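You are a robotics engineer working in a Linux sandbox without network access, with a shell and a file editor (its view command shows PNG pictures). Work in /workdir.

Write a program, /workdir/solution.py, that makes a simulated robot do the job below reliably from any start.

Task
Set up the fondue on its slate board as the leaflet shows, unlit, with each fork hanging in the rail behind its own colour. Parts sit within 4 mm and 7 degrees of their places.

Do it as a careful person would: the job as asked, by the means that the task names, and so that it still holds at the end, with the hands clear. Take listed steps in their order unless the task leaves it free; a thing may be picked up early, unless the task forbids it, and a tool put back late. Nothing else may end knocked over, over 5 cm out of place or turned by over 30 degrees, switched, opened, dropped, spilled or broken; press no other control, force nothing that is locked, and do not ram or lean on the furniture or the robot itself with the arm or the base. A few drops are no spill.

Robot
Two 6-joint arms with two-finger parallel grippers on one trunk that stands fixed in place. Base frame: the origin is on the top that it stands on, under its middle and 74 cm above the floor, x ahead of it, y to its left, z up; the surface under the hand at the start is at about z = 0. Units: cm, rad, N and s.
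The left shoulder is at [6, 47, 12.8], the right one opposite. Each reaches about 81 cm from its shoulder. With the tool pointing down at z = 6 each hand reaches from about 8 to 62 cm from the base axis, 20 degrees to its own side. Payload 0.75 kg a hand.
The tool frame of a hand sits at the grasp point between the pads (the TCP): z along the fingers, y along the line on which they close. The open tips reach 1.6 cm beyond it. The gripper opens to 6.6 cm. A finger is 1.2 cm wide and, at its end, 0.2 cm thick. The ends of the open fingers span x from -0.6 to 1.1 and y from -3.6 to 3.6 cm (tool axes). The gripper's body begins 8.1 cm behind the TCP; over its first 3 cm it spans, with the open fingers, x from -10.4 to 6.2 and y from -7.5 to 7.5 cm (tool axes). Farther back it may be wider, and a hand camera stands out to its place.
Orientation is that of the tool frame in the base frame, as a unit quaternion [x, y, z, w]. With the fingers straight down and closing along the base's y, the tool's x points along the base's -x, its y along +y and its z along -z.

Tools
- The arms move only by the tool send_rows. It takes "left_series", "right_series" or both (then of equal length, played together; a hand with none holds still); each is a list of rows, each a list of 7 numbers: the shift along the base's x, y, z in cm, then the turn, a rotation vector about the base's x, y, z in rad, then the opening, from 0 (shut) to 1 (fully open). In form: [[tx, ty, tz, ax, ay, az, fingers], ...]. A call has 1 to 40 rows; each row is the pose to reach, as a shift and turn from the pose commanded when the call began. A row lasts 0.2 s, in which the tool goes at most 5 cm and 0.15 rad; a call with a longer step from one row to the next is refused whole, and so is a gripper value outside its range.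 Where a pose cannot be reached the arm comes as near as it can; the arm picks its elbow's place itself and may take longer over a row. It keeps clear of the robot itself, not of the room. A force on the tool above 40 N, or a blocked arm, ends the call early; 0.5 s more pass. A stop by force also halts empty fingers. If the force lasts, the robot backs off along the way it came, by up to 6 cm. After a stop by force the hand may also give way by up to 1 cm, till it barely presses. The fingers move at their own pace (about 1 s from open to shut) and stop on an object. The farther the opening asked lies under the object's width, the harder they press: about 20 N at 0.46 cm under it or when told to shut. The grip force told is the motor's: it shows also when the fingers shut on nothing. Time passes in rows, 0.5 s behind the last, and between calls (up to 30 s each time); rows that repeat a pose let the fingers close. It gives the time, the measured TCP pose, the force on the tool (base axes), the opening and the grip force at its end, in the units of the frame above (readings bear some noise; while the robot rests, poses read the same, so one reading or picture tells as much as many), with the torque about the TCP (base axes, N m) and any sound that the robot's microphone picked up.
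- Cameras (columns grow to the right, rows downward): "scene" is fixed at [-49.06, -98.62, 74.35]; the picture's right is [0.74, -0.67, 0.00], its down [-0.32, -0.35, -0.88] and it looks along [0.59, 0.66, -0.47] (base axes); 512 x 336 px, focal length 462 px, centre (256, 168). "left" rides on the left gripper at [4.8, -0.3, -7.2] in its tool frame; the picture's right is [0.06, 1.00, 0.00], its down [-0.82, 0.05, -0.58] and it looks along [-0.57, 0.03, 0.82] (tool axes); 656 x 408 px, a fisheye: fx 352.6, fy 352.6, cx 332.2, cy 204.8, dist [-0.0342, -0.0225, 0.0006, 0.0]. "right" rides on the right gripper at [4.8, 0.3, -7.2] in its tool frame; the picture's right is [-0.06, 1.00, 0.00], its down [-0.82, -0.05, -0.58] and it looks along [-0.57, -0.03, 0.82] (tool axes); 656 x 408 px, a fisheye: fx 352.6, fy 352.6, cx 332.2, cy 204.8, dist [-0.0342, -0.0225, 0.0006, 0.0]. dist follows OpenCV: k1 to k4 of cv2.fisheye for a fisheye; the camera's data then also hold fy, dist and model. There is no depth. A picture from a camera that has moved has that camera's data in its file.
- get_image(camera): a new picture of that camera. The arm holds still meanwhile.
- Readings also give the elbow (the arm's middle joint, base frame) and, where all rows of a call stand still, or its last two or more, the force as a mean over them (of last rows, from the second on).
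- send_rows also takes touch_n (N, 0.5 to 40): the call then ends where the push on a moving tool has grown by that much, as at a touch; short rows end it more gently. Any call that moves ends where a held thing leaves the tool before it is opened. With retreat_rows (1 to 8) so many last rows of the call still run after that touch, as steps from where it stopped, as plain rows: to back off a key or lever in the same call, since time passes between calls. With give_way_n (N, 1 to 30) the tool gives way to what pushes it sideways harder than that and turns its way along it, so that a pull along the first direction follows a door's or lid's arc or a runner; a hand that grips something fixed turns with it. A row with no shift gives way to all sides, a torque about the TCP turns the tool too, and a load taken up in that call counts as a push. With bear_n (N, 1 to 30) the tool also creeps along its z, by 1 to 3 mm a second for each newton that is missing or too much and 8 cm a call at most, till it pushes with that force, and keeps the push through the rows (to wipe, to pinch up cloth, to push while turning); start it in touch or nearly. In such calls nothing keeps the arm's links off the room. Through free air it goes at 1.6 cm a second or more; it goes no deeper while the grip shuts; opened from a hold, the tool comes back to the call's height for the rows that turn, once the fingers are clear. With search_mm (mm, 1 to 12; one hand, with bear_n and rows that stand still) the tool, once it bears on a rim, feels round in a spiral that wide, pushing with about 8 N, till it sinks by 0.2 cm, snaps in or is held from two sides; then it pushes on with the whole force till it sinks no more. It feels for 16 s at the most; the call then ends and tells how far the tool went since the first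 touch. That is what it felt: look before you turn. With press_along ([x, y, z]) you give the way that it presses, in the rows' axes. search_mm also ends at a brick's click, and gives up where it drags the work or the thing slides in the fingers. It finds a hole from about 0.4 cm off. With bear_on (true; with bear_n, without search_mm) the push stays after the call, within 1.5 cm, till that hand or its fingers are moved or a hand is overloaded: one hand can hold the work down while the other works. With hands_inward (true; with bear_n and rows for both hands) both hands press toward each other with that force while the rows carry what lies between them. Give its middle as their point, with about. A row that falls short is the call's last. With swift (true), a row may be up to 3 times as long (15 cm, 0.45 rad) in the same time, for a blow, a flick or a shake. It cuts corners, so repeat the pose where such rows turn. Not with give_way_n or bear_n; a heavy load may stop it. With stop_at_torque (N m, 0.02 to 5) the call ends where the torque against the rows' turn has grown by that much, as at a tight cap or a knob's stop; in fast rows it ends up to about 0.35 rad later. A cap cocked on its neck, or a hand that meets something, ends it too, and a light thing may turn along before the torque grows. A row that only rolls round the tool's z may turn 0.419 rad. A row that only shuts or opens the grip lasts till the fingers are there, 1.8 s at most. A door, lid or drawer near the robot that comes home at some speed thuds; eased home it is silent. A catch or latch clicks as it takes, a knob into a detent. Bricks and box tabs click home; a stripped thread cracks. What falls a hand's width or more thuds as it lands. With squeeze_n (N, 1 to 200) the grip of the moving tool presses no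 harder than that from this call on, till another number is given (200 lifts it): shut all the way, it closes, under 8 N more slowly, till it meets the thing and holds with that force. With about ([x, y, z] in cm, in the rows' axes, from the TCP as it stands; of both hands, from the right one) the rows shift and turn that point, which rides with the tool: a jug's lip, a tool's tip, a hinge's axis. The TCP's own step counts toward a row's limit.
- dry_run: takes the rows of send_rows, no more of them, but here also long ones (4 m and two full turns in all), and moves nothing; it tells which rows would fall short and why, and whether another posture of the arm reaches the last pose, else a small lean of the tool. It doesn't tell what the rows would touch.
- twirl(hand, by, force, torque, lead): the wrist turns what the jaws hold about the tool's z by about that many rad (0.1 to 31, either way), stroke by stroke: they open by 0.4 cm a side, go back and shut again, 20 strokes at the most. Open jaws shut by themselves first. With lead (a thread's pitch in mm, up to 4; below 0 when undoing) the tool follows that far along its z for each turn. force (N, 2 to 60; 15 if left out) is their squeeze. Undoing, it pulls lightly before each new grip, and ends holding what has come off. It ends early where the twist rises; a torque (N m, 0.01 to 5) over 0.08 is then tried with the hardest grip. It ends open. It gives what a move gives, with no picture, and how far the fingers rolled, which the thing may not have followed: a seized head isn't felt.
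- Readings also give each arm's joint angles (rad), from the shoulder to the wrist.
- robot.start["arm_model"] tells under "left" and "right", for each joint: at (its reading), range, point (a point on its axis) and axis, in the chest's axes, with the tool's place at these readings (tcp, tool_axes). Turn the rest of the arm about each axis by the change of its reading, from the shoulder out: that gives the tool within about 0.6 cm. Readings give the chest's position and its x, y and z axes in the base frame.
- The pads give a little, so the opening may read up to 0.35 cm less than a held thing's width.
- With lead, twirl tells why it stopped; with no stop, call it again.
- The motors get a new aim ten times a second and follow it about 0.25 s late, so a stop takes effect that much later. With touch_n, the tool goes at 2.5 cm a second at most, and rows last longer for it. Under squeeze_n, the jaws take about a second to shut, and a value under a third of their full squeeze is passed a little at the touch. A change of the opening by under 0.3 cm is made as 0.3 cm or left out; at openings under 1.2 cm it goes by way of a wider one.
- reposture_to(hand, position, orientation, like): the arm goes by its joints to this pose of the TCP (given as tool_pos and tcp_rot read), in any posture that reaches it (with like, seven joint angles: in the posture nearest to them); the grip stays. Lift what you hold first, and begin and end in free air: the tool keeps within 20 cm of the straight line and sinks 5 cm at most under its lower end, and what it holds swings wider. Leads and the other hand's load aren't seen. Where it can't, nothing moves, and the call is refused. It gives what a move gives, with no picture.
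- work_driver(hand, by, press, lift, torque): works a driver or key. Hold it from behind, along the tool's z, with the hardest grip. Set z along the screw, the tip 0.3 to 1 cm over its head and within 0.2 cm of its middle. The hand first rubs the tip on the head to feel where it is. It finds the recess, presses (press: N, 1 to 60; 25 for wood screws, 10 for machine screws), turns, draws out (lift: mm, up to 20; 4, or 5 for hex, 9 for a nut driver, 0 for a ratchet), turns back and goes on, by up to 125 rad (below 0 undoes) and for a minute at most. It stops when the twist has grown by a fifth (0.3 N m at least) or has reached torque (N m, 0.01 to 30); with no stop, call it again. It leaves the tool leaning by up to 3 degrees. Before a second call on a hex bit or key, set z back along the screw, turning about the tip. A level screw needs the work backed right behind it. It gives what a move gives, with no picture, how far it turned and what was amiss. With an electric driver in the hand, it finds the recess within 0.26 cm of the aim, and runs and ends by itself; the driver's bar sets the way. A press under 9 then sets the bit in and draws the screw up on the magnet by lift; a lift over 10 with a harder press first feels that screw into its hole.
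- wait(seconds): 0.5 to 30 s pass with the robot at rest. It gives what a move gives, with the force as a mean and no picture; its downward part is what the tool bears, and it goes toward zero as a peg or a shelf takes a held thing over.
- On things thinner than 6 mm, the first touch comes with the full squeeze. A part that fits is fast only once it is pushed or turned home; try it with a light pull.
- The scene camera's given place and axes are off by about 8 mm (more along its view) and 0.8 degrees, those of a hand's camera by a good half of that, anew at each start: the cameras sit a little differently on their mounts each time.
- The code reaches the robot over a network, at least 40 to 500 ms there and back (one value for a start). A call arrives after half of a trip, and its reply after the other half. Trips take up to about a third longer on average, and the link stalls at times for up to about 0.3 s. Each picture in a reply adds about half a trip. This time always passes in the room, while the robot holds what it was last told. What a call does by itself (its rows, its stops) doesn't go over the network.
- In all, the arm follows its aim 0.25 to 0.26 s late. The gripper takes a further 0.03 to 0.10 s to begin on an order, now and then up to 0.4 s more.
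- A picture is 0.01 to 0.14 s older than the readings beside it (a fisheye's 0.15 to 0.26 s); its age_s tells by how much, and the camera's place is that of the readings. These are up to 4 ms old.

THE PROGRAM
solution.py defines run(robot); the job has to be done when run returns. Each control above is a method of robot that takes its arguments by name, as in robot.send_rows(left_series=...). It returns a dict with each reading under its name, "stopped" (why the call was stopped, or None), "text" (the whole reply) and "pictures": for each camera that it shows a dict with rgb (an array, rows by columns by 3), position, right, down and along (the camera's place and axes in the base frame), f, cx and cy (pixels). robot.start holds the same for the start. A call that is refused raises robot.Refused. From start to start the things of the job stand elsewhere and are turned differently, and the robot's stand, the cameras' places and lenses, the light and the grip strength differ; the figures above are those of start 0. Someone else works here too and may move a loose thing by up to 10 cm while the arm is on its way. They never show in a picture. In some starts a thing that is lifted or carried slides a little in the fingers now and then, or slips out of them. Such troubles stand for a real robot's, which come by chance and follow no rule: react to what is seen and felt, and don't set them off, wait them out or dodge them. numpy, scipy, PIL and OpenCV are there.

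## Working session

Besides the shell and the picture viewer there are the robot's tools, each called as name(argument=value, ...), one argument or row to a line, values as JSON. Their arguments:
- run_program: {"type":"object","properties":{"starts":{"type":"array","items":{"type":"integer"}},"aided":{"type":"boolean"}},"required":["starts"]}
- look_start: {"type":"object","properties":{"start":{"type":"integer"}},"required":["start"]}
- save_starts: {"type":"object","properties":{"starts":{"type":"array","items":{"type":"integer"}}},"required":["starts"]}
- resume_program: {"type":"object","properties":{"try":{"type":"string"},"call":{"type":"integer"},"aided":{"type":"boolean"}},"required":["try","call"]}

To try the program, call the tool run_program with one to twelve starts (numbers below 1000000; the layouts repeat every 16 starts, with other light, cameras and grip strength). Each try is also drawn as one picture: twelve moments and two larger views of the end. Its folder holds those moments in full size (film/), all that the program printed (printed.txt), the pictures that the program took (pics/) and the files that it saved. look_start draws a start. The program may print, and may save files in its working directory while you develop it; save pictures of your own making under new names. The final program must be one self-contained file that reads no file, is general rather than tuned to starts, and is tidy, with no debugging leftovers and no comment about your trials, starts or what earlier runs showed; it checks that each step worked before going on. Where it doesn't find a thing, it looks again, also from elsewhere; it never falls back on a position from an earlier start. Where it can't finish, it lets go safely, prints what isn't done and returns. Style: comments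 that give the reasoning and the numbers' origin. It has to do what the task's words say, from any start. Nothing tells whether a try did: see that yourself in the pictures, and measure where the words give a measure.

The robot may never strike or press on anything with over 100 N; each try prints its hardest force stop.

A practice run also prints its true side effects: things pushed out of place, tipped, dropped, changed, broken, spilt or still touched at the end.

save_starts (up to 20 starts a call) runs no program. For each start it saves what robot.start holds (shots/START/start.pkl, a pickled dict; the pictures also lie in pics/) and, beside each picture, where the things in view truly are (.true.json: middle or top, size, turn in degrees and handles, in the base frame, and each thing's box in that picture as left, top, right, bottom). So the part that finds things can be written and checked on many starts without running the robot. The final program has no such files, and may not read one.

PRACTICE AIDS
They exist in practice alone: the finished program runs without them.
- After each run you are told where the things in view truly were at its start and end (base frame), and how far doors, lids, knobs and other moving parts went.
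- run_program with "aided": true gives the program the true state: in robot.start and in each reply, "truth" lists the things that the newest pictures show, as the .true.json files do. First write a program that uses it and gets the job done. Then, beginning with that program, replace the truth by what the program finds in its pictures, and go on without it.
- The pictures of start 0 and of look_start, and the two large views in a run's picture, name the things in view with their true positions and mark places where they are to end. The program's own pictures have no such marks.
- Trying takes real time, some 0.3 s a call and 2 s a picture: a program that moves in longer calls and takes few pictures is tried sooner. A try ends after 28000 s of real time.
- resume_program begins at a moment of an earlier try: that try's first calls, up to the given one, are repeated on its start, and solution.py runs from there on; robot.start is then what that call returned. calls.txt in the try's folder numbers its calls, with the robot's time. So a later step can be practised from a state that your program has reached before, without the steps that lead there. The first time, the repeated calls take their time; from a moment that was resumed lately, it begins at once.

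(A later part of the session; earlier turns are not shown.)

run_program(
  starts=[7],
  aided=true,
)

```text
start 7: the program ran to its end; ended at 33 s after 28 calls; force stops 0; side effects: none; picture: runs/003_start7/film.png
truly, at the start (base frame, cm): fondue board middle [37.5, 6.2, 6.3], turned -90.0 degrees; burner holder middle [13.9, 8.8, 1.1], turned -151.0 degrees; fuel tin middle [21.9, 18.2, 1.6], turned 137.0 degrees; flame regulator middle [14.6, -3.1, 0.9], turned 172.0 degrees; pot stand middle [30.2, 34.2, 3.5], turned -176.0 degrees; fondue pot middle [48.5, 40.4, 3.6], turned -62.0 degrees; splash guard middle [27.5, 53.8, 1.1], turned -74.0 degrees; fondue fork middle [29.9, -26.0, 1.8], turned -97.0 degrees; fondue fork middle [31.5, -13.5, 1.8], turned -97.0 degrees; fondue fork middle [28.9, -34.4, 1.8], turned -97.0 degrees; fondue fork middle [31.0, -17.7, 1.8], turned -97.0 degrees; fondue fork middle [29.4, -30.2, 1.8], turned -97.0 degrees; fondue fork middle [30.4, -21.9, 1.8], turned -97.0 degrees; fork rest middle [31.5, -24.1, 0.8], turned -97.0 degrees; leaflet middle [54.1, -32.9, 13.3], turned -88.0 degrees
truly, at the end (base frame, cm): fondue board middle [37.5, 6.2, 6.3], turned -90.0 degrees; burner holder middle [13.9, 8.8, 1.1], turned -151.0 degrees; fuel tin middle [21.9, 18.2, 1.6], turned 137.0 degrees; flame regulator middle [14.6, -3.1, 0.9], turned 172.0 degrees; pot stand middle [30.2, 34.2, 3.5], turned -176.0 degrees; fondue pot middle [48.5, 40.4, 3.6], turned -62.0 degrees; splash guard middle [27.5, 53.8, 1.1], turned -74.0 degrees; fondue fork middle [29.9, -26.0, 1.8], turned -97.0 degrees; fondue fork middle [31.5, -13.5, 1.8], turned -97.0 degrees; fondue fork middle [28.9, -34.4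, 1.8], turned -97.0 degrees; fondue fork middle [31.0, -17.7, 1.8], turned -97.0 degrees; fondue fork middle [29.4, -30.2, 1.8], turned -97.0 degrees; fondue fork middle [30.4, -21.9, 1.8], turned -97.0 degrees; fork rest middle [31.5, -24.1, 0.8], turned -97.0 degrees; leaflet middle [54.1, -32.9, 13.3], turned -88.0 degrees

right_tool_pos: [29.92, -32.7, 26.0]
right_tcp_rot: [-0.003, 1.0, -0.003, -0.005]
right_wrist_force: [7.4, 4.1, 4.4]
right_torque: [0.08, -0.31, -0.04]
right_grip_width: 6.61
right_grip_force: 0.0
right_joint angles: [0.539, -0.253, 0.0, 1.737, 0.0, 1.67, 0.531]
right_elbow: [4.51, -47.89, 43.3]
right joints allow a turn about the tool's z of: [2.443, -3.491]
chest position: [-0.0, -0.02, 12.8]
chest axes: [[1.0, 0.0, 0.0], [0.0, 1.0, 0.0], [0.0, 0.0, 1.0]] dict_keys(['stopped', 'text', 't', 'left_tool_pos', 'left_tcp_rot', 'left_wrist_force', 'left_torque', 'left_grip_width', 'left_grip_force', 'left_joint angles', 'left_elbow', 'right_tool_pos', 'right_tcp_rot', 'right_wrist_force', 'right_torque', 'right_grip_width', 'right_grip_force', 'right_joint angles', 'right_elbow', "right joints allow a turn about the tool's z of", 'chest position', 'chest axes', 'truth', 'pictures']) dict_keys([])
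right t 3.5 cmd [ 34. -33.  24.] err [-0.07  0.09  0.06] [0.1 0.4 0.4] F [6.6, 4.1, 4.6] w 6.61 0.0 None
taken dict_keys(['stopped', 'text', 'taken', 'truth', 'pictures'])
right t 5.9 cmd [ 45. -47.  24.] err [-0.36  0.04  0.18] [0.6 0.6 0.7] F [-7.4, 0.0, -2.8] w 6.61 0.2 None
right t 8.0 cmd [ 45.  -37.5  24. ] err [-0.16 -0.32  0.1 ] [0.5 0.4 0.3] F [-7.3, -3.7, -5.4] w 6.61 0.0 None
right t 10.0 cmd [ 45. -28.  24.] err [-0.29 -0.13 -0.1 ] [0.2 0.3 0.4] F [-6.4, -5.0, -5.1] w 6.61 0.1 None
right t 12.1 cmd [ 45. -19.  24.] err [-0.17 -0.21 -0.05] [0.1 0.4 0.5] F [-7.2, -7.9, -5.4] w 6.61 0.1 None
right t 15.2 cmd [ 42. -47.  16.] err [-0.07  0.19  0.09] [0.7 0.7 0.5] F [8.8, 1.5, 1.4] w 6.61 0.1 None
right t 17.2 cmd [ 42.  -37.5  16. ] err [-0.47 -0.1  -0.16] [0.5 0.3 0.4] F [-6.8, -3.3, -3.2] w 6.61 0.0 None
right t 19.3 cmd [ 42. -28.  16.] err [-0.29 -0.15 -0.02] [0.3 0.3 0.3] F [-5.9, -5.7, -1.9] w 6.61 0.0 None
right t 21.4 cmd [ 42. -19.  16.] err [-0.29 -0.11 -0.12] [0.1 0.3 0.4] F [-6.0, -8.0, -2.4] w 6.61 0.1 None
right t 24.5 cmd [ 39. -47.   9.] err [-0.06 -0.21 -0.26] [0.7 0.4 0.6] F [7.8, 0.8, 0.8] w 6.61 0.0 None
right t 26.5 cmd [ 39.  -37.5   9. ] err [-0.57 -0.37  0.08] [0.5 0.2 0.3] F [-6.0, -4.6, -2.0] w 6.61 0.2 None
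right t 28.6 cmd [ 39. -28.   9.] err [-0.49 -0.51  0.12] [0.3 0.2 0.3] F [-4.9, -5.9, -1.2] w 6.61 0.0 None
right t 30.7 cmd [ 39. -19.   9.] err [-0.09 -0.41  0.06] [-0.1 -0.1  0.6] F [-4.7, -7.0, -0.6] w 6.61 0.1 None
right t 33.0 cmd [ 30. -33.  26.] err [-0.15  0.   -0.09] [-0.1  0.7  0. ] F [0.6, 0.0, -5.0] w 6.61 0.0 None
```

```bash
cd /workdir; ls runs/003_start7 runs/003_start7/pics runs/003_start7/film; head -30 runs/003_start7/printed.txt; head runs/003_start7/calls.txt | cut -c1-300; python3 -c "
import pickle,numpy as np,cv2
L=pickle.load(open('runs/003_start7/log.pkl','rb'))
print(L[0][2]['taken'],L[0][2]['truth'])
ims=[l[2]['pictures']['right']['rgb'][::-1,::-1] for l in L]
cv2.imwrite('tmp/a.png',cv2.resize(ims[0],None,fx=2,fy=2,interpolation=cv2.INTER_CUBIC)[...,::-1])
g=np.vstack([np.hstack(ims[1+i*4:1+i*4+4][::-1]) for i in range(3)])
cv2.imwrite('tmp/b.png',g[...,::-1])
"
```

```text
runs/003_start7:
calls.txt
film
film.png
log.pkl
pics
printed.txt
solution.py

runs/003_start7/film:
00_0s.png
01_6s.png
02_6s.png
03_12s.png
04_12s.png
05_17s.png
06_17s.png
07_24s.png
08_24s.png
09_31s.png
10_31s.png
11_33s.png

runs/003_start7/pics:
000_left.json
000_left.png
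000_right.json
000_right.png
000_scene.json
000_scene.png
003_right.json
003_right.png
006_right.json
006_right.png
008_right.json
008_right.png
010_right.json
010_right.png
013_right.json
013_right.png
015_right.json
015_right.png
018_right.json
018_right.png
020_right.json
020_right.png
022_right.json
022_right.png
025_right.json
025_right.png
027_right.json
027_right.png
029_right.json
029_right.png
032_right.json
032_right.png
right t 1.8 cmd [ 30. -33.  26.] err [-0.08  0.3   0.  ] [ 0.3  0.  -0. ] F [7.4, 4.1, 4.4] w 6.61 0.0 None
t: 1.8
left_tool_pos: [32.51, 13.66, 22.62]
left_tcp_rot: [0.003, 1.0, 0.006, -0.004]
left_wrist_force: [1.6, -1.3, 1.0]
left_torque: [0.14, 0.02, 0.02]
left_grip_width: 6.61
left_grip_force: 0.0
left_joint angles: [0.899, 0.241, 0.0, 1.26, 0.0, 1.655, 0.894]
left_elbow: [14.09, 36.89, 40.51]
right_tool_pos: [29.92, -32.7, 26.0]
right_tcp_rot: [-0.003, 1.0, -0.003, -0.005]
right_wrist_force: [7.4, 4.1, 4.4]
right_torque: [0.08, -0.31, -0.04]
right_grip_width: 6.61
right_grip_force: 0.0
right_joint angles: [0.539, -0.253, 0.0, 1.737, 0.0, 1.67, 0.531]
right_elbow: [4.51, -47.89, 43.3]
right joints allow a turn about the tool's z of: [2.443, -3.491]
chest position: [-0.0, -0.02, 12.8]
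chest axes: [[1.0, 0.0, 0.0], [0.0, 1.0, 0.0], [0.0, 0.0, 1.0]] dict_keys(['stopped', 'text', 't', 'left_tool_pos', 'left_tcp_rot', 'left_wrist_force', 'left_torque', 'left_grip_width', 'left_grip_force', 'left_joint angles', 'left_elbow', 'right_tool_pos', 'right_tcp_rot', 'right_wrist_force', 'right_torque', 'right_grip_width', 'right_grip_force', 'right_joint angles', 'right_elbow', "right joints allow a turn about the tool's z of", 'chest position', 'chest axes', 'truth', 'pictures']) dict_keys([])
right t 3.5 cmd [ 34. -33.  24.] err [-0.07  0.09  0.06] [0.1 0.4 0.4] F [6.6, 4.1, 4.6] w 6.61 0.0 None
taken dict_keys(['stopped', 'text', 'taken', 'truth', 'pictures'])
right t 5.9 cmd [ 45. -47.  24.] err [-0.36  0.04  0.18] [0.6 0.6 0.7] F [-7.4, 0.0, -2.8] w 6.61 0.2 None
right t 8.0 cmd [ 45.  -37.5  24. ] err [-0.16 -0.32  0.1 ] [0.5 0.4 0.3] F [-7.3, -3.7, -5.4] w 6.61 0.0 None
right t 10.0 cmd [ 45. -28.  24.] err [-0.29 -0.13 -0.1 ] [0.2 0.3 0.4] F [-6.4, -5.0, -5.1] w 6.61 0.1 None
right t 12.1 cmd [ 45. -19.  24.] err [-0.17 -0.21 -0.05] [0.1 0.4 0.5] F [-7.2, -7.9, -5.4] w 6.61 0.1 None
right t 15.2 cmd [ 42. -47.  16.] err [-0.07  0.19  0.09] [0.7 0.7 0.5] F [8.8, 1.5, 1.4] w 6.61 0.1 None
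right t 17.2 cmd [ 42.  -37.5  16. ] err [-0.47 -0.1  -0.16] [0.5 0.3 0.4] F [-6.8, -3.3, -3.2] w 6.61 0.0 None
right t 19.3 cmd [ 42. -28.  16.] err [-0.29 -0.15 -0.02] [0.3 0.3 0.3] F [-5.9, -5.7, -1.9] w 6.61 0.0 None
1 1.8 s send_rows
2 3.5 s send_rows
3 3.6 s get_image
4 5.9 s send_rows
5 6.1 s get_image
6 8.0 s send_rows
7 8.1 s get_image
8 10.0 s send_rows
9 10.2 s get_image
10 12.1 s send_rows
 [{'name': 'fondue board', 'centre': [37.5, 6.2, 6.3], 'size': [29.0, 20.0, 12.6], 'yaw': -90.0, 'tilt': 0, 'foot_top_z': [0.0, 12.6]}, {'name': 'burner holder', 'centre': [13.9, 8.8, 1.1], 'size': [5.9, 5.9, 2.2], 'yaw': -151.0, 'tilt': 0, 'foot_top_z': [0.0, 2.2]}, {'name': 'fuel tin', 'centre': [21.9, 18.2, 1.6], 'size': [5.2, 5.2, 3.2], 'yaw': 137.0, 'tilt': 0, 'foot_top_z': [0.0, 3.2]}, {'name': 'flame regulator', 'centre': [14.6, -3.1, 0.9], 'size': [11.2, 5.9, 1.7], 'yaw': 172.0, 'tilt': 0, 'foot_top_z': [0.0, 1.7]}, {'name': 'pot stand', 'centre': [30.2, 34.2, 3.5], 'size': [11.8, 11.8, 7.0], 'yaw': -176.0, 'tilt': 0, 'foot_top_z': [0.0, 7.0]}, {'name': 'fondue pot', 'centre': [48.5, 40.4, 3.6], 'size': [17.6, 12.7, 7.1], 'yaw': -62.0, 'tilt': 0, 'foot_top_z': [0.0, 7.1]}, {'name': 'splash guard', 'centre': [27.5, 53.8, 1.1], 'size': [13.2, 13.2, 2.2], 'yaw': -74.0, 'tilt': 0, 'foot_top_z': [0.0, 2.2]}, {'name': 'fondue fork', 'centre': [29.9, -26.0, 1.8], 'size': [1.2, 1.2, 17.0], 'yaw': -97.0, 'tilt': 90, 'foot_top_z': [1.2, 2.4]}, {'name': 'fondue fork', 'centre': [31.5, -13.5, 1.8], 'size': [1.2, 1.2, 17.0], 'yaw': -97.0, 'tilt': 90, 'foot_top_z': [1.2, 2.4]}, {'name': 'fondue fork', 'centre': [28.9, -34.4, 1.8], 'size': [1.2, 1.2, 17.0], 'yaw': -97.0, 'tilt': 90, 'foot_top_z': [1.2, 2.4]}, {'name': 'fondue fork', 'centre': [31.0, -17.7, 1.8], 'size': [1.2, 1.2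, 17.0], 'yaw': -97.0, 'tilt': 90, 'foot_top_z': [1.2, 2.4]}, {'name': 'fondue fork', 'centre': [29.4, -30.2, 1.8], 'size': [1.2, 1.2, 17.0], 'yaw': -97.0, 'tilt': 90, 'foot_top_z': [1.2, 2.4]}, {'name': 'fondue fork', 'centre': [30.4, -21.9, 1.8], 'size': [1.2, 1.2, 17.0], 'yaw': -97.0, 'tilt': 90, 'foot_top_z': [1.2, 2.4]}, {'name': 'leaflet', 'centre': [54.1, -32.9, 13.3], 'size': [42.0, 19.3, 26.5], 'yaw': -88.0, 'tilt': 0, 'foot_top_z': [0.0, 26.5]}, {'name': 'fork rest', 'centre': [31.5, -24.1, 0.8], 'size': [24.4, 12.4, 1.6], 'yaw': -97.0, 'tilt': 0, 'foot_top_z': [0.0, 1.6]}]
```

View /workdir/tmp/b.png

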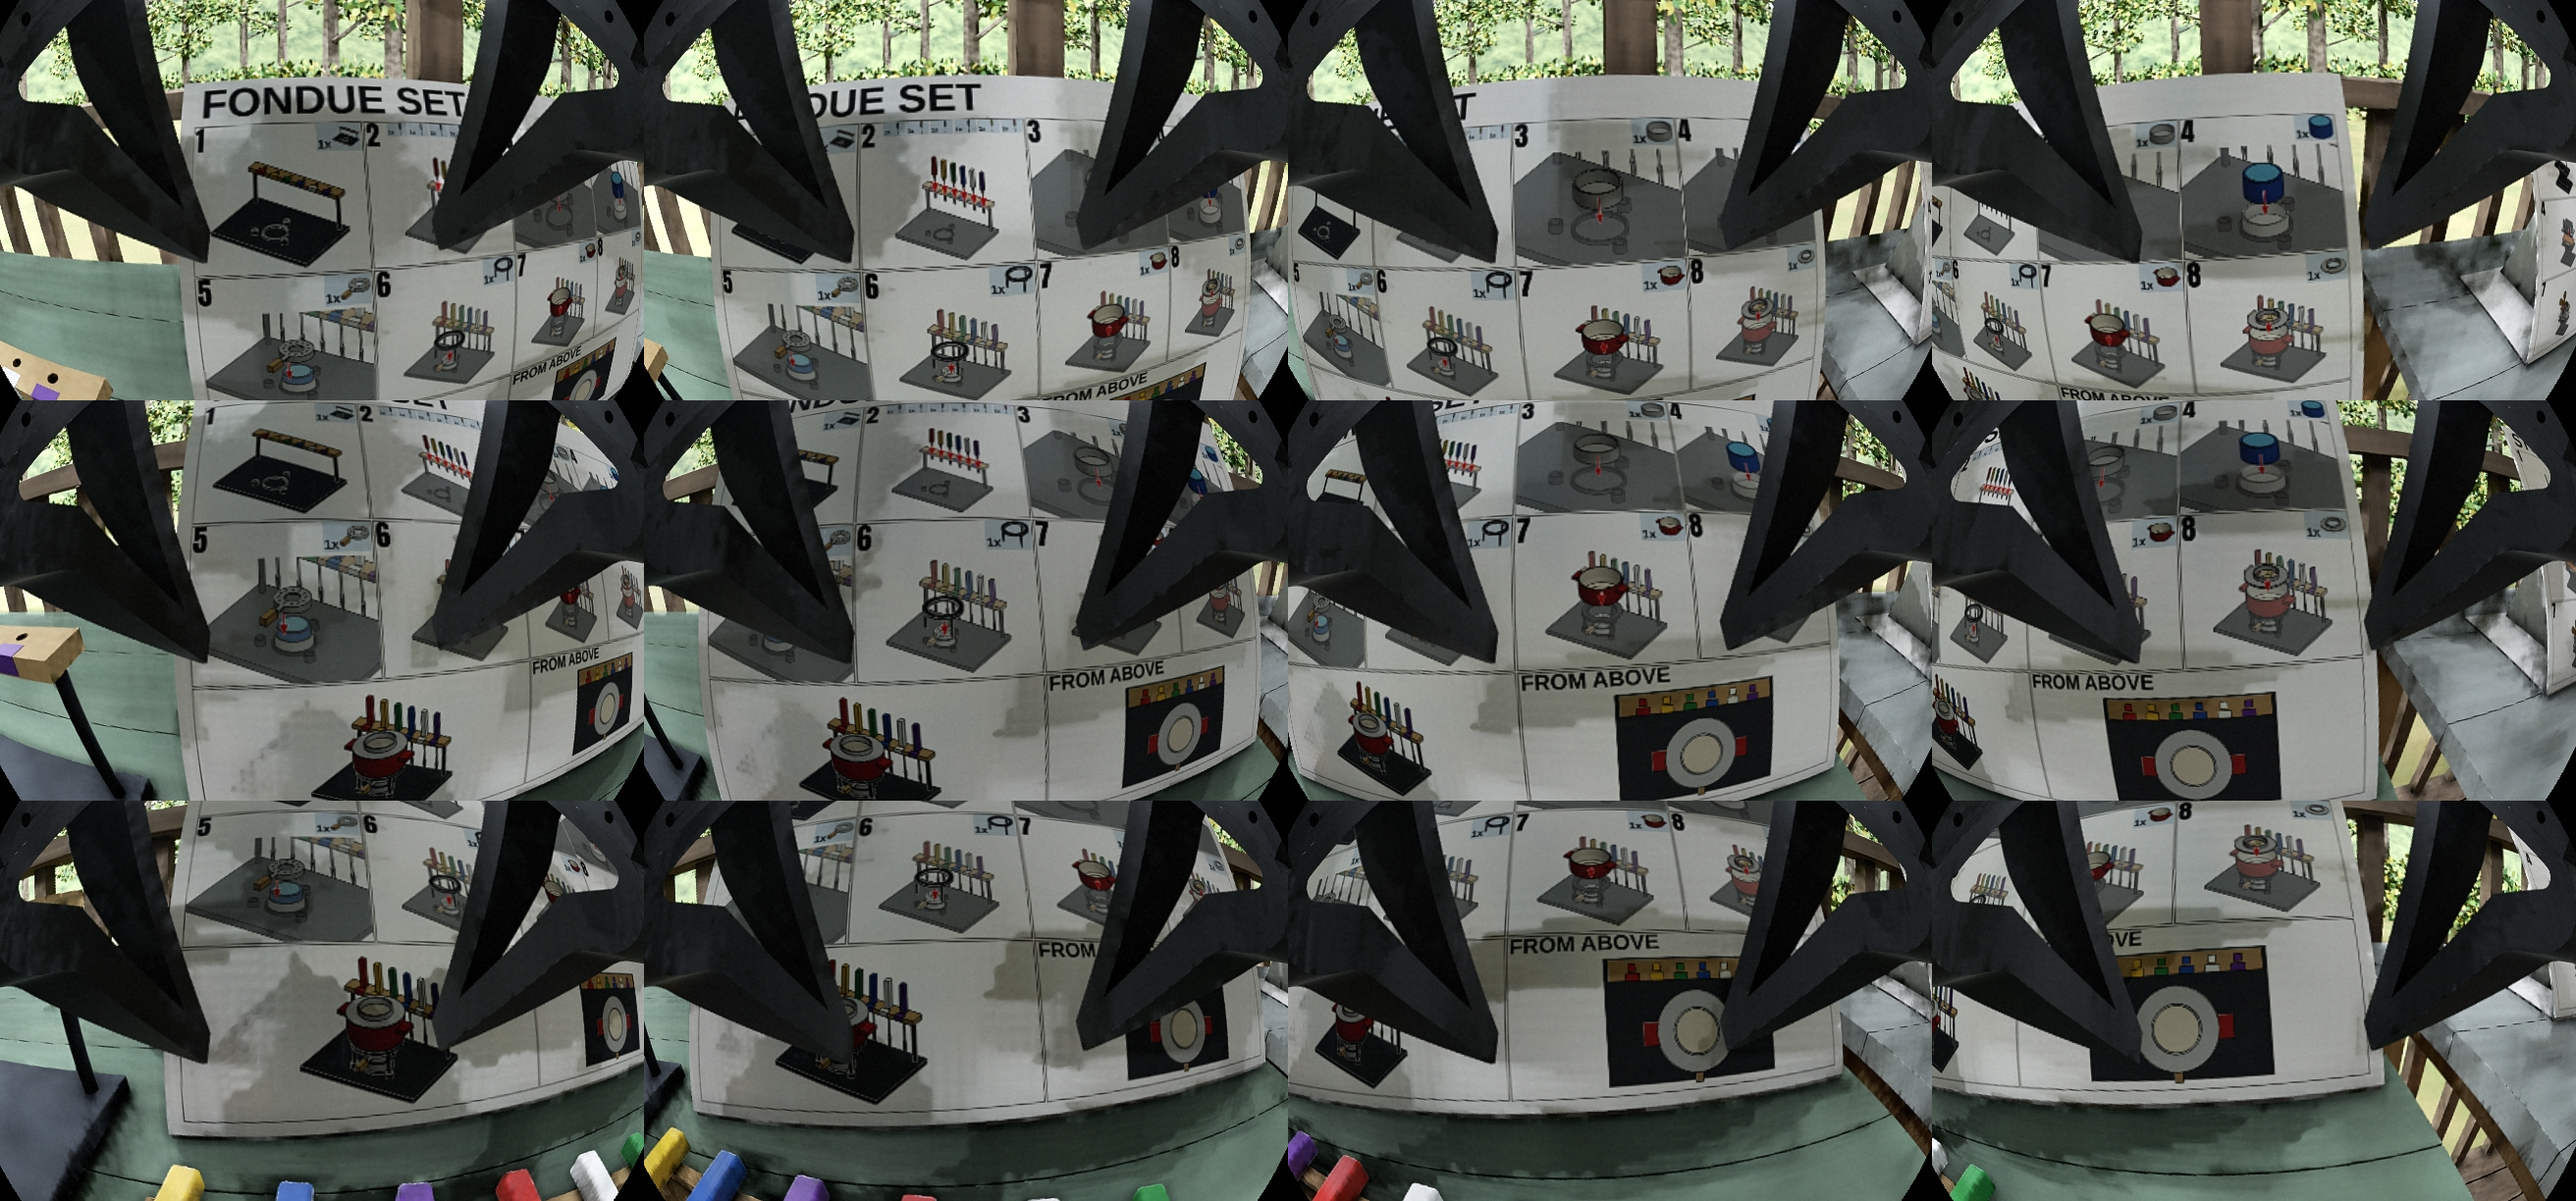

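```bash
cd /workdir; python3 -c "
import pickle,numpy as np,cv2
g=cv2.imread('tmp/b.png')
s=2624/2576
def c(x,y,w=200,h=160):
    x=int(x*s);y=int(y*s)
    im=g[y-h//2:y+h//2,x-w//2:x+w//2].astype(float)
    im=np.clip((im/255)**0.8*330,0,255).astype('uint8')
    return cv2.resize(im,None,fx=3,fy=3,interpolation=cv2.INTER_CUBIC)
o=np.vstack([np.hstack([c(950,195),c(290,605),c(955,600)]),np.hstack([c(2270,595),c(380,1025),c(2190,1020)])])
cv2.imwrite('tmp/a.png',o)
"
```

```text
(no output)
```

View /workdir/tmp/a.png

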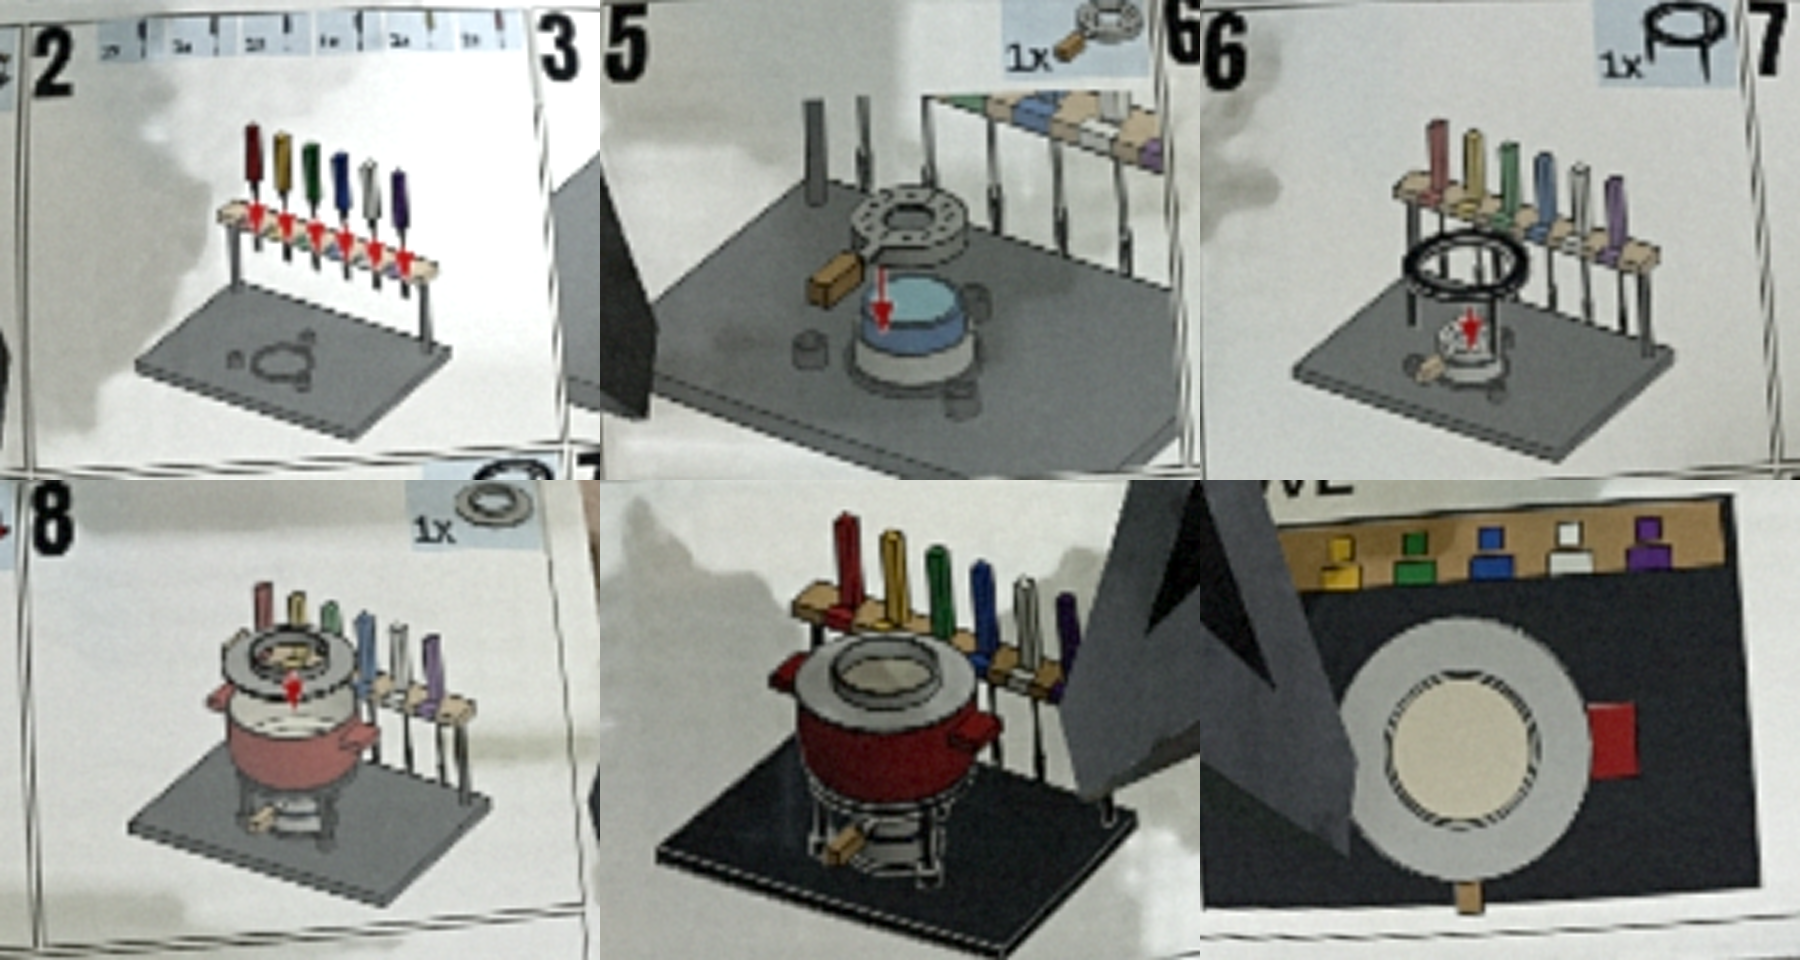

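View /workdir/runs/003_start7/film.png

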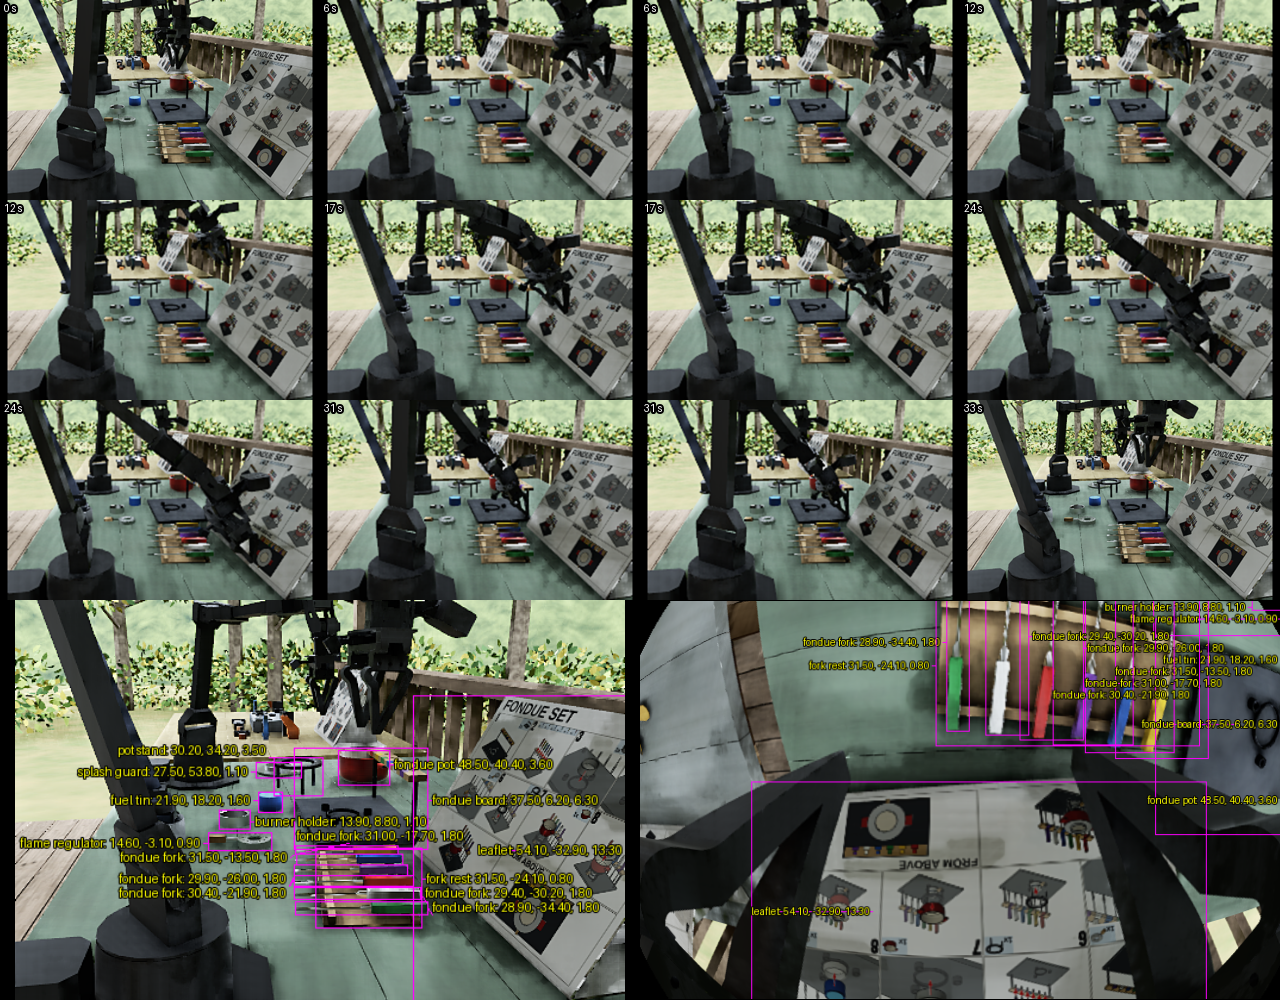

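```bash
cd /workdir; cat > dev/kin.py <<'E'
import numpy as np, cv2, pickle, time
from scipy.spatial.transform import Rotation as Rot
DOWN=np.diag([-1.,1,-1])
def rz(a): c,s=np.cos(a),np.sin(a); return np.array([[c,-s,0],[s,c,0],[0,0,1.]])
def ry(a): c,s=np.cos(a),np.sin(a); return np.array([[c,0,s],[0,1.,0],[-s,0,c]])
def rx(a): c,s=np.cos(a),np.sin(a); return np.array([[1.,0,0],[0,c,-s],[0,s,c]])
SH={'left':np.array([6,47,12.8]),'right':np.array([6,-47,12.8])}
SG={'left':-1,'right':1}
L1,A1,L2,L3=30.585,0.19595,30.0,19.97
LO=np.array([-3.054,-1.815,0.035,-3.054,-1.8326,-3.054]);HI=np.array([3.054,1.2217,3.1067,3.054,2.199,3.054])
def fk(h,q):
    s=SG[h]; R=rz(s*q[0]); e=SH[h]+R@ry(q[1]+A1)[:,2]*L1
    R=R@ry(q[1]+q[2]); w=e+R[:,2]*L2
    R=R@rz(s*q[3])@ry(q[4])@rz(s*q[5])
    return w+R[:,2]*L3,R
def ik(h,p,R,flip=False):
    s=SG[h]; w=p-R[:,2]*L3-SH[h]; a=np.arctan2(w[1],w[0]); r=np.hypot(w[0],w[1]); d=np.linalg.norm(w)
    c=(d*d-L1*L1-L2*L2)/(2*L1*L2)
    if abs(c)>1: return None
    b=np.arccos(c); u=np.arctan2(r,w[2])-np.arctan2(L2*np.sin(b),L1+L2*c)
    M=(rz(a)@ry(u+b)).T@R
    q5=np.arccos(np.clip(M[2,2],-1,1)); k=-1 if flip else 1
    q=np.array([s*a,u-A1,b+A1,s*np.arctan2(k*M[1,2],k*M[0,2]),k*q5,s*np.arctan2(k*M[2,1],-k*M[2,0])])
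    if (q<LO).any() or (q>HI).any(): return None
    return q
def q6(j): return np.array(j)[[0,1,3,4,5,6]]
LOG=[]
class Arm:
    def __init__(s,robot,h):
        s.r=robot;s.h=h;s.last=robot.start
        s.p,s.R=s.meas(); s.g=1.0
    def meas(s):
        return np.array(s.last[s.h+'_tool_pos'],float),Rot.from_quat(s.last[s.h+'_tcp_rot']).as_matrix()
    def go(s,p=None,R=None,g=None,step=4.0,hold=1,**kw):
        p=s.p if p is None else np.array(p,float); R=s.R if R is None else R
        if g is not None: s.g=g
        if ik(s.h,p,R) is None: print('UNREACH',p); return None
        d=p-s.p; w=Rot.from_matrix(R@s.R.T).as_rotvec()
        n=int(max(1,np.ceil(np.linalg.norm(d)/step),np.ceil(np.linalg.norm(w)/0.14)))
        rows=[[*(d*k/n),*(w*k/n),s.g] for k in range(1,n+1)]
        rows+= [rows[-1]]*hold
        rows=[[float(x) for x in r] for r in rows]
        s.last=s.r.send_rows(**{s.h+'_series':rows},**kw)
        s.p,s.R=p,R
        pm,Rm=s.meas()
        print(s.h,'t',s.last['t'],'cmd',p.round(2),'err',(pm-p).round(2),np.degrees(Rot.from_matrix(Rm@R.T).as_rotvec()).round(1),'F',s.last[s.h+'_wrist_force'],'w',s.last[s.h+'_grip_width'],s.last[s.h+'_grip_force'],s.last['stopped'])
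        return s.last
    def view(s,target,dist,az,tilt,roll=0,off=0.25,**kw):
        R=rz(az)@ry(-tilt)@DOWN@rz(roll)
        d=R@np.array([-np.sin(off),0,np.cos(off)])
        p=np.array(target)-d*dist-R@np.array([4.8,0,-7.2])
        return s.go(p,R,**kw)
    def pic(s,tag='',cam=None):
        r=s.r.get_image(camera=cam or s.h)
        LOG.append(dict(tag=tag,cam=cam or s.h,pic=r['pictures'][cam or s.h],truth=r.get('truth'),last={k:v for k,v in s.last.items() if k not in('pictures','text')})); return r
def dump():
    pickle.dump(LOG,open('log.pkl','wb'))
E
python3 -c "
import sys;sys.path.insert(0,'dev')
from kin import *
for s in (0,12):
  d=pickle.load(open(f'shots/{s}/start.pkl','rb'))
  for h in SH:
    q=q6(d[h+'_joint angles']);p,R=fk(h,q);print(p,d[h+'_tool_pos'],Rot.from_matrix(R).as_quat(),d[h+'_tcp_rot'],ik(h,p,R)-q)
"
cat dev/kin.py - > solution.py <<'E'
def run(robot):
    a=Arm(robot,'right'); l=Arm(robot,'left')
    a.go([30,-30,26])
    T=dict(holder=(13.9,8.8,1.1),tin=(21.9,18.2,1.6),stand=(30.2,34.2,3.5),pot=(48.5,40.4,3.6),guard=(27.5,53.8,1.1),ring=(34.5,6.2,1.2))
    for n in ('ring','holder','tin','stand','pot','guard'):
        t=np.array(T[n]); az=np.arctan2(*(t-SH['left'])[1::-1])
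        big=n in('stand','pot')
        for dist,da,tilt in ((20 if big else 16,0,-0.2),(21 if big else 17,0.0,0.3),(21 if big else 18,0,0.55)):
            if n=='guard' and tilt>0.4: continue
            if l.view(t,dist,az+da,tilt,off=0.33): l.pic(n)
        l.go(l.p*[1,1,0]+[0,0,20],rz(az)@DOWN)
    t=np.array([14.6,-3.1,0.9])
    for dist,az,tilt in ((15,1.4,-0.2),(15,1.4,0.3),(15,1.4,0.8)):
        if a.view(t,dist,az,tilt,off=0.3): a.pic('reg')
    a.go([22,-22,20],DOWN)
    for t,dist,az,tilt in (((30,-24,1.8),24,0,-0.3),((24,-23,1.8),11,0,-0.3),((35,-24,1.8),12,0,-0.3),((30,-30,1.8),16,1.45,-0.2),((29,-34.4,1.8),14,1.45,0.2)):
        if a.view(t,dist,az,tilt,off=0.3): a.pic('forks')
    a.go([30,-22,22],DOWN)
    for t,dist,az,tilt in (((46,-2,12.6),14,0.8,0.2),((46,0,12.6),14,0.0,0.6)):
        if a.view(t,dist,az,tilt,off=0.3): a.pic('rail')
    a.go(g=0.18,hold=5); a.pic('rail')
    a.go(g=0.,hold=3); a.pic('rail')
    a.go([30,-33,26],DOWN)
    dump()
E
```

```text
[28.17903894  6.07129885 27.46473266] [28.13, 6.09, 27.51] [ 0.00303742  0.99995653  0.00696511 -0.00540372] [0.002, 1.0, 0.007, -0.005] [ 0.00000000e+00  6.66133815e-16 -9.99200722e-16 -8.23993651e-18
  4.44089210e-16  0.00000000e+00]
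[ 30.14176766 -18.28944668  26.68404409] [30.13, -18.26, 26.7] [-0.00387967  0.99996695 -0.00350241 -0.00622713] [-0.004, 1.0, -0.002, -0.006] [ 0.00000000e+00  1.24900090e-16  2.22044605e-16  2.60208521e-18
 -2.22044605e-16  1.11022302e-16]
[39.70548825 47.06261514 30.57339981] [39.7, 47.1, 30.57] [ 2.59012773e-04  9.99973554e-01 -9.87480167e-04 -7.20067727e-03] [-0.001, 1.0, -0.001, -0.007] [ 1.22298005e-16 -8.32667268e-17  4.44089210e-16  1.73472348e-18
 -2.22044605e-16  1.22298005e-16]
[ 35.38564675 -42.53758001  31.10747654] [35.43, -42.52, 31.13] [ 2.62874186e-04  9.99980257e-01 -1.89303068e-03 -5.98601376e-03] [0.0, 1.0, -0.002, -0.006] [-1.38777878e-16 -1.94289029e-16  6.66133815e-16 -3.46944695e-18
 -2.22044605e-16 -1.11022302e-16]
```

run_program(
  starts=[7],
  aided=true,
)

```text
start 7: the program ran to its end; ended at 77 s after 66 calls; force stops 0; side effects: none; picture: runs/004_start7/film.png
truly, at the start (base frame, cm): fondue board middle [37.5, 6.2, 6.3], turned -90.0 degrees; burner holder middle [13.9, 8.8, 1.1], turned -151.0 degrees; fuel tin middle [21.9, 18.2, 1.6], turned 137.0 degrees; flame regulator middle [14.6, -3.1, 0.9], turned 172.0 degrees; pot stand middle [30.2, 34.2, 3.5], turned -176.0 degrees; fondue pot middle [48.5, 40.4, 3.6], turned -62.0 degrees; splash guard middle [27.5, 53.8, 1.1], turned -74.0 degrees; fondue fork middle [29.9, -26.0, 1.8], turned -97.0 degrees; fondue fork middle [31.5, -13.5, 1.8], turned -97.0 degrees; fondue fork middle [28.9, -34.4, 1.8], turned -97.0 degrees; fondue fork middle [31.0, -17.7, 1.8], turned -97.0 degrees; fondue fork middle [29.4, -30.2, 1.8], turned -97.0 degrees; fondue fork middle [30.4, -21.9, 1.8], turned -97.0 degrees; fork rest middle [31.5, -24.1,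 0.8], turned -97.0 degrees; leaflet middle [54.1, -32.9, 13.3], turned -88.0 degrees
truly, at the end (base frame, cm): fondue board middle [37.5, 6.2, 6.3], turned -90.0 degrees; burner holder middle [13.9, 8.8, 1.1], turned -151.0 degrees; fuel tin middle [21.9, 18.2, 1.6], turned 137.0 degrees; flame regulator middle [14.6, -3.1, 0.9], turned 172.0 degrees; pot stand middle [24.2, 33.1, 3.5], turned -178.0 degrees; fondue pot middle [48.5, 40.4, 3.6], turned -62.0 degrees; splash guard middle [27.5, 53.8, 1.1], turned -74.0 degrees; fondue fork middle [29.9, -26.0, 1.8], turned -97.0 degrees; fondue fork middle [31.5, -13.5, 1.8], turned -97.0 degrees; fondue fork middle [28.9, -34.4, 1.8], turned -97.0 degrees; fondue fork middle [31.0, -17.7, 1.8], turned -97.0 degrees; fondue fork middle [29.4, -30.2, 1.8], turned -97.0 degrees; fondue fork middle [30.4, -21.9, 1.8], turned -97.0 degrees; fork rest middle [31.5, -24.1, 0.8], turned -97.0 degrees; leaflet middle [55.0, -32.7, 13.3], turned -89.0 degrees
8.09 20.  ] err [-0.29  0.1   0.34] [-0.7  0.4  0.1] F [-4.8, 0.7, -5.1] w 6.61 0.1 None
left t 32.6 cmd [49.17 40.3  15.42] err [-0.23 -0.07  0.09] [-0.9  0.5 -0.2] F [-14.3, 1.6, -5.2] w 6.61 0.1 None
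left t 34.5 cmd [42.91 41.27 15.11] err [-0.04  0.06 -0.09] [-0.7  0.9 -0.5] F [11.1, -1.4, 2.4] w 6.61 0.0 None
left t 36.0 cmd [40.27 41.68 13.35] err [-0.11  0.04  0.16] [-0.6  0.6 -0.7] F [9.6, -1.3, 1.8] w 6.61 0.0 None
left t 37.8 cmd [40.27 41.68 20.  ] err [-0.18  0.01  0.11] [-0.9  0.3  0.1] F [-8.6, 1.4, -5.4] w 6.61 0.0 None
left t 39.9 cmd [28.64 54.16  8.95] err [ 0.11 -0.45  0.38] [-0.8 -0.4 -0.1] F [4.6, 0.3, 2.9] w 6.61 0.0 None
left t 41.7 cmd [24.35 52.8   9.38] err [-0.09 -0.11  0.46] [-0.7 -0.3 -0.3] F [4.6, 2.7, 3.7] w 6.61 0.2 None
left t 43.4 cmd [24.35 52.8  20.  ] err [-0.51 -0.23  0.2 ] [-1.  -0.5 -0.1] F [-4.8, -1.3, -5.8] w 6.61 0.1 None
right t 46.4 cmd [14.9  -1.35  7.81] err [-0.13 -0.5  -0.17] [-0.2  0.8 -0.6] F [-2.4, -14.0, -0.9] w 6.61 0.1 None
right t 48.3 cmd [14.3  -4.83  7.82] err [-0.08 -0.29 -0.51] [-1.   1.   0.2] F [2.2, 11.5, -1.6] w 6.61 0.1 None
right t 50.0 cmd [13.77 -7.89  6.13] err [ 0.05  0.51 -0.14] [-5.7  1.3  0.5] F [2.1, 9.6, -3.1] w 6.61 0.0 None
right t 53.5 cmd [ 22. -22.  20.] err [-0.08  0.31  0.41] [0.1 4.6 0.3] F [-5.1, -5.6, -5.0] w 6.61 0.1 None
right t 55.0 cmd [ 32.46 -24.    17.5 ] err [-0.17  0.28  0.41] [ 0.3  4.8 -0.4] F [-9.5, -6.5, -4.6] w 6.61 0.0 None
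right t 56.8 cmd [ 26.46 -23.     4.5 ] err [0.21 0.59 0.91] [ 0.3  4.3 -0.5] F [1.1, 0.3, 4.2] w 6.61 0.0 None
right t 58.5 cmd [ 37.46 -24.     5.5 ] err [-0.58  0.65  0.4 ] [ 0.3  4.8 -0.1] F [-11.6, -4.8, 1.7] w 6.61 0.0 None
right t 61.7 cmd [ 30.2  -28.34   9.71] err [0.03 0.46 0.26] [-5.1  2.4 -1. ] F [8.1, 8.1, -0.3] w 6.61 0.1 None
right t 63.4 cmd [ 28.93 -34.97   7.98] err [-0.15  0.54  0.69] [-4.8  2.4  0.4] F [7.9, 3.9, -0.3] w 6.61 0.1 None
right t 66.6 cmd [ 30. -22.  22.] err [0.14 0.02 0.37] [0.1 4.8 0.1] F [-6.7, -6.9, -5.5] w 6.61 0.1 None
UNREACH [45.5978478  -2.41407141 18.78328929]
right t 68.9 cmd [43.06  0.   18.07] err [0.07 0.19 0.1 ] [0.  5.1 0.4] F [-10.6, -19.3, -6.0] w 6.61 0.1 None
right t 71.6 cmd [43.06  0.   18.07] err [0.08 0.19 0.09] [0.  5.1 0.4] F [-10.0, -19.0, -6.0] w 1.17 0.1 None
right t 73.4 cmd [43.06  0.   18.07] err [0.08 0.18 0.08] [-0.   5.2  0.1] F [-11.3, -19.2, -5.9] w 0.0 25.9 None
right t 76.5 cmd [ 30. -33.  26.] err [0.59 0.62 1.  ] [ 0.1  4.7 -0.3] F [8.1, 4.2, 4.2] w 0.0 25.8 None
```

```bash
cd /workdir; cat > dev/mont.py <<'E'
import pickle,numpy as np,cv2,sys
def mont(ims,n=3,out='tmp/a.png',scale=1):
    ims=list(ims)
    H=max(i.shape[0] for i in ims);W=max(i.shape[1] for i in ims)
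    ims=[np.pad(i,((0,H-i.shape[0]),(0,W-i.shape[1]),(0,0))) for i in ims]
    while len(ims)%n: ims.append(ims[0]*0)
    g=np.vstack([np.hstack(ims[i:i+n]) for i in range(0,len(ims),n)])
    if scale!=1: g=cv2.resize(g,None,fx=scale,fy=scale,interpolation=cv2.INTER_CUBIC if scale>1 else cv2.INTER_AREA)
    cv2.imwrite(out,g[...,::-1])
def lab(im,t):
    im=np.ascontiguousarray(im).copy(); cv2.putText(im,t,(5,18),0,0.6,(255,255,0),2); return im
if __name__=='__main__':
    L=pickle.load(open(sys.argv[1]+'/log.pkl','rb'))
    idx=eval(sys.argv[2])
    mont([lab(L[i]['pic']['rgb'],f"{i} {L[i]['tag']}") for i in idx if i<len(L)],int(sys.argv[3]) if len(sys.argv)>3 else 3,sys.argv[4] if len(sys.argv)>4 else 'tmp/a.png',float(sys.argv[5]) if len(sys.argv)>5 else 1)
E
python3 dev/mont.py runs/004_start7 "range(15)" 3; python3 dev/mont.py runs/004_start7 "range(15,30)" 3 tmp/b.png
```

```text
(no output)
```

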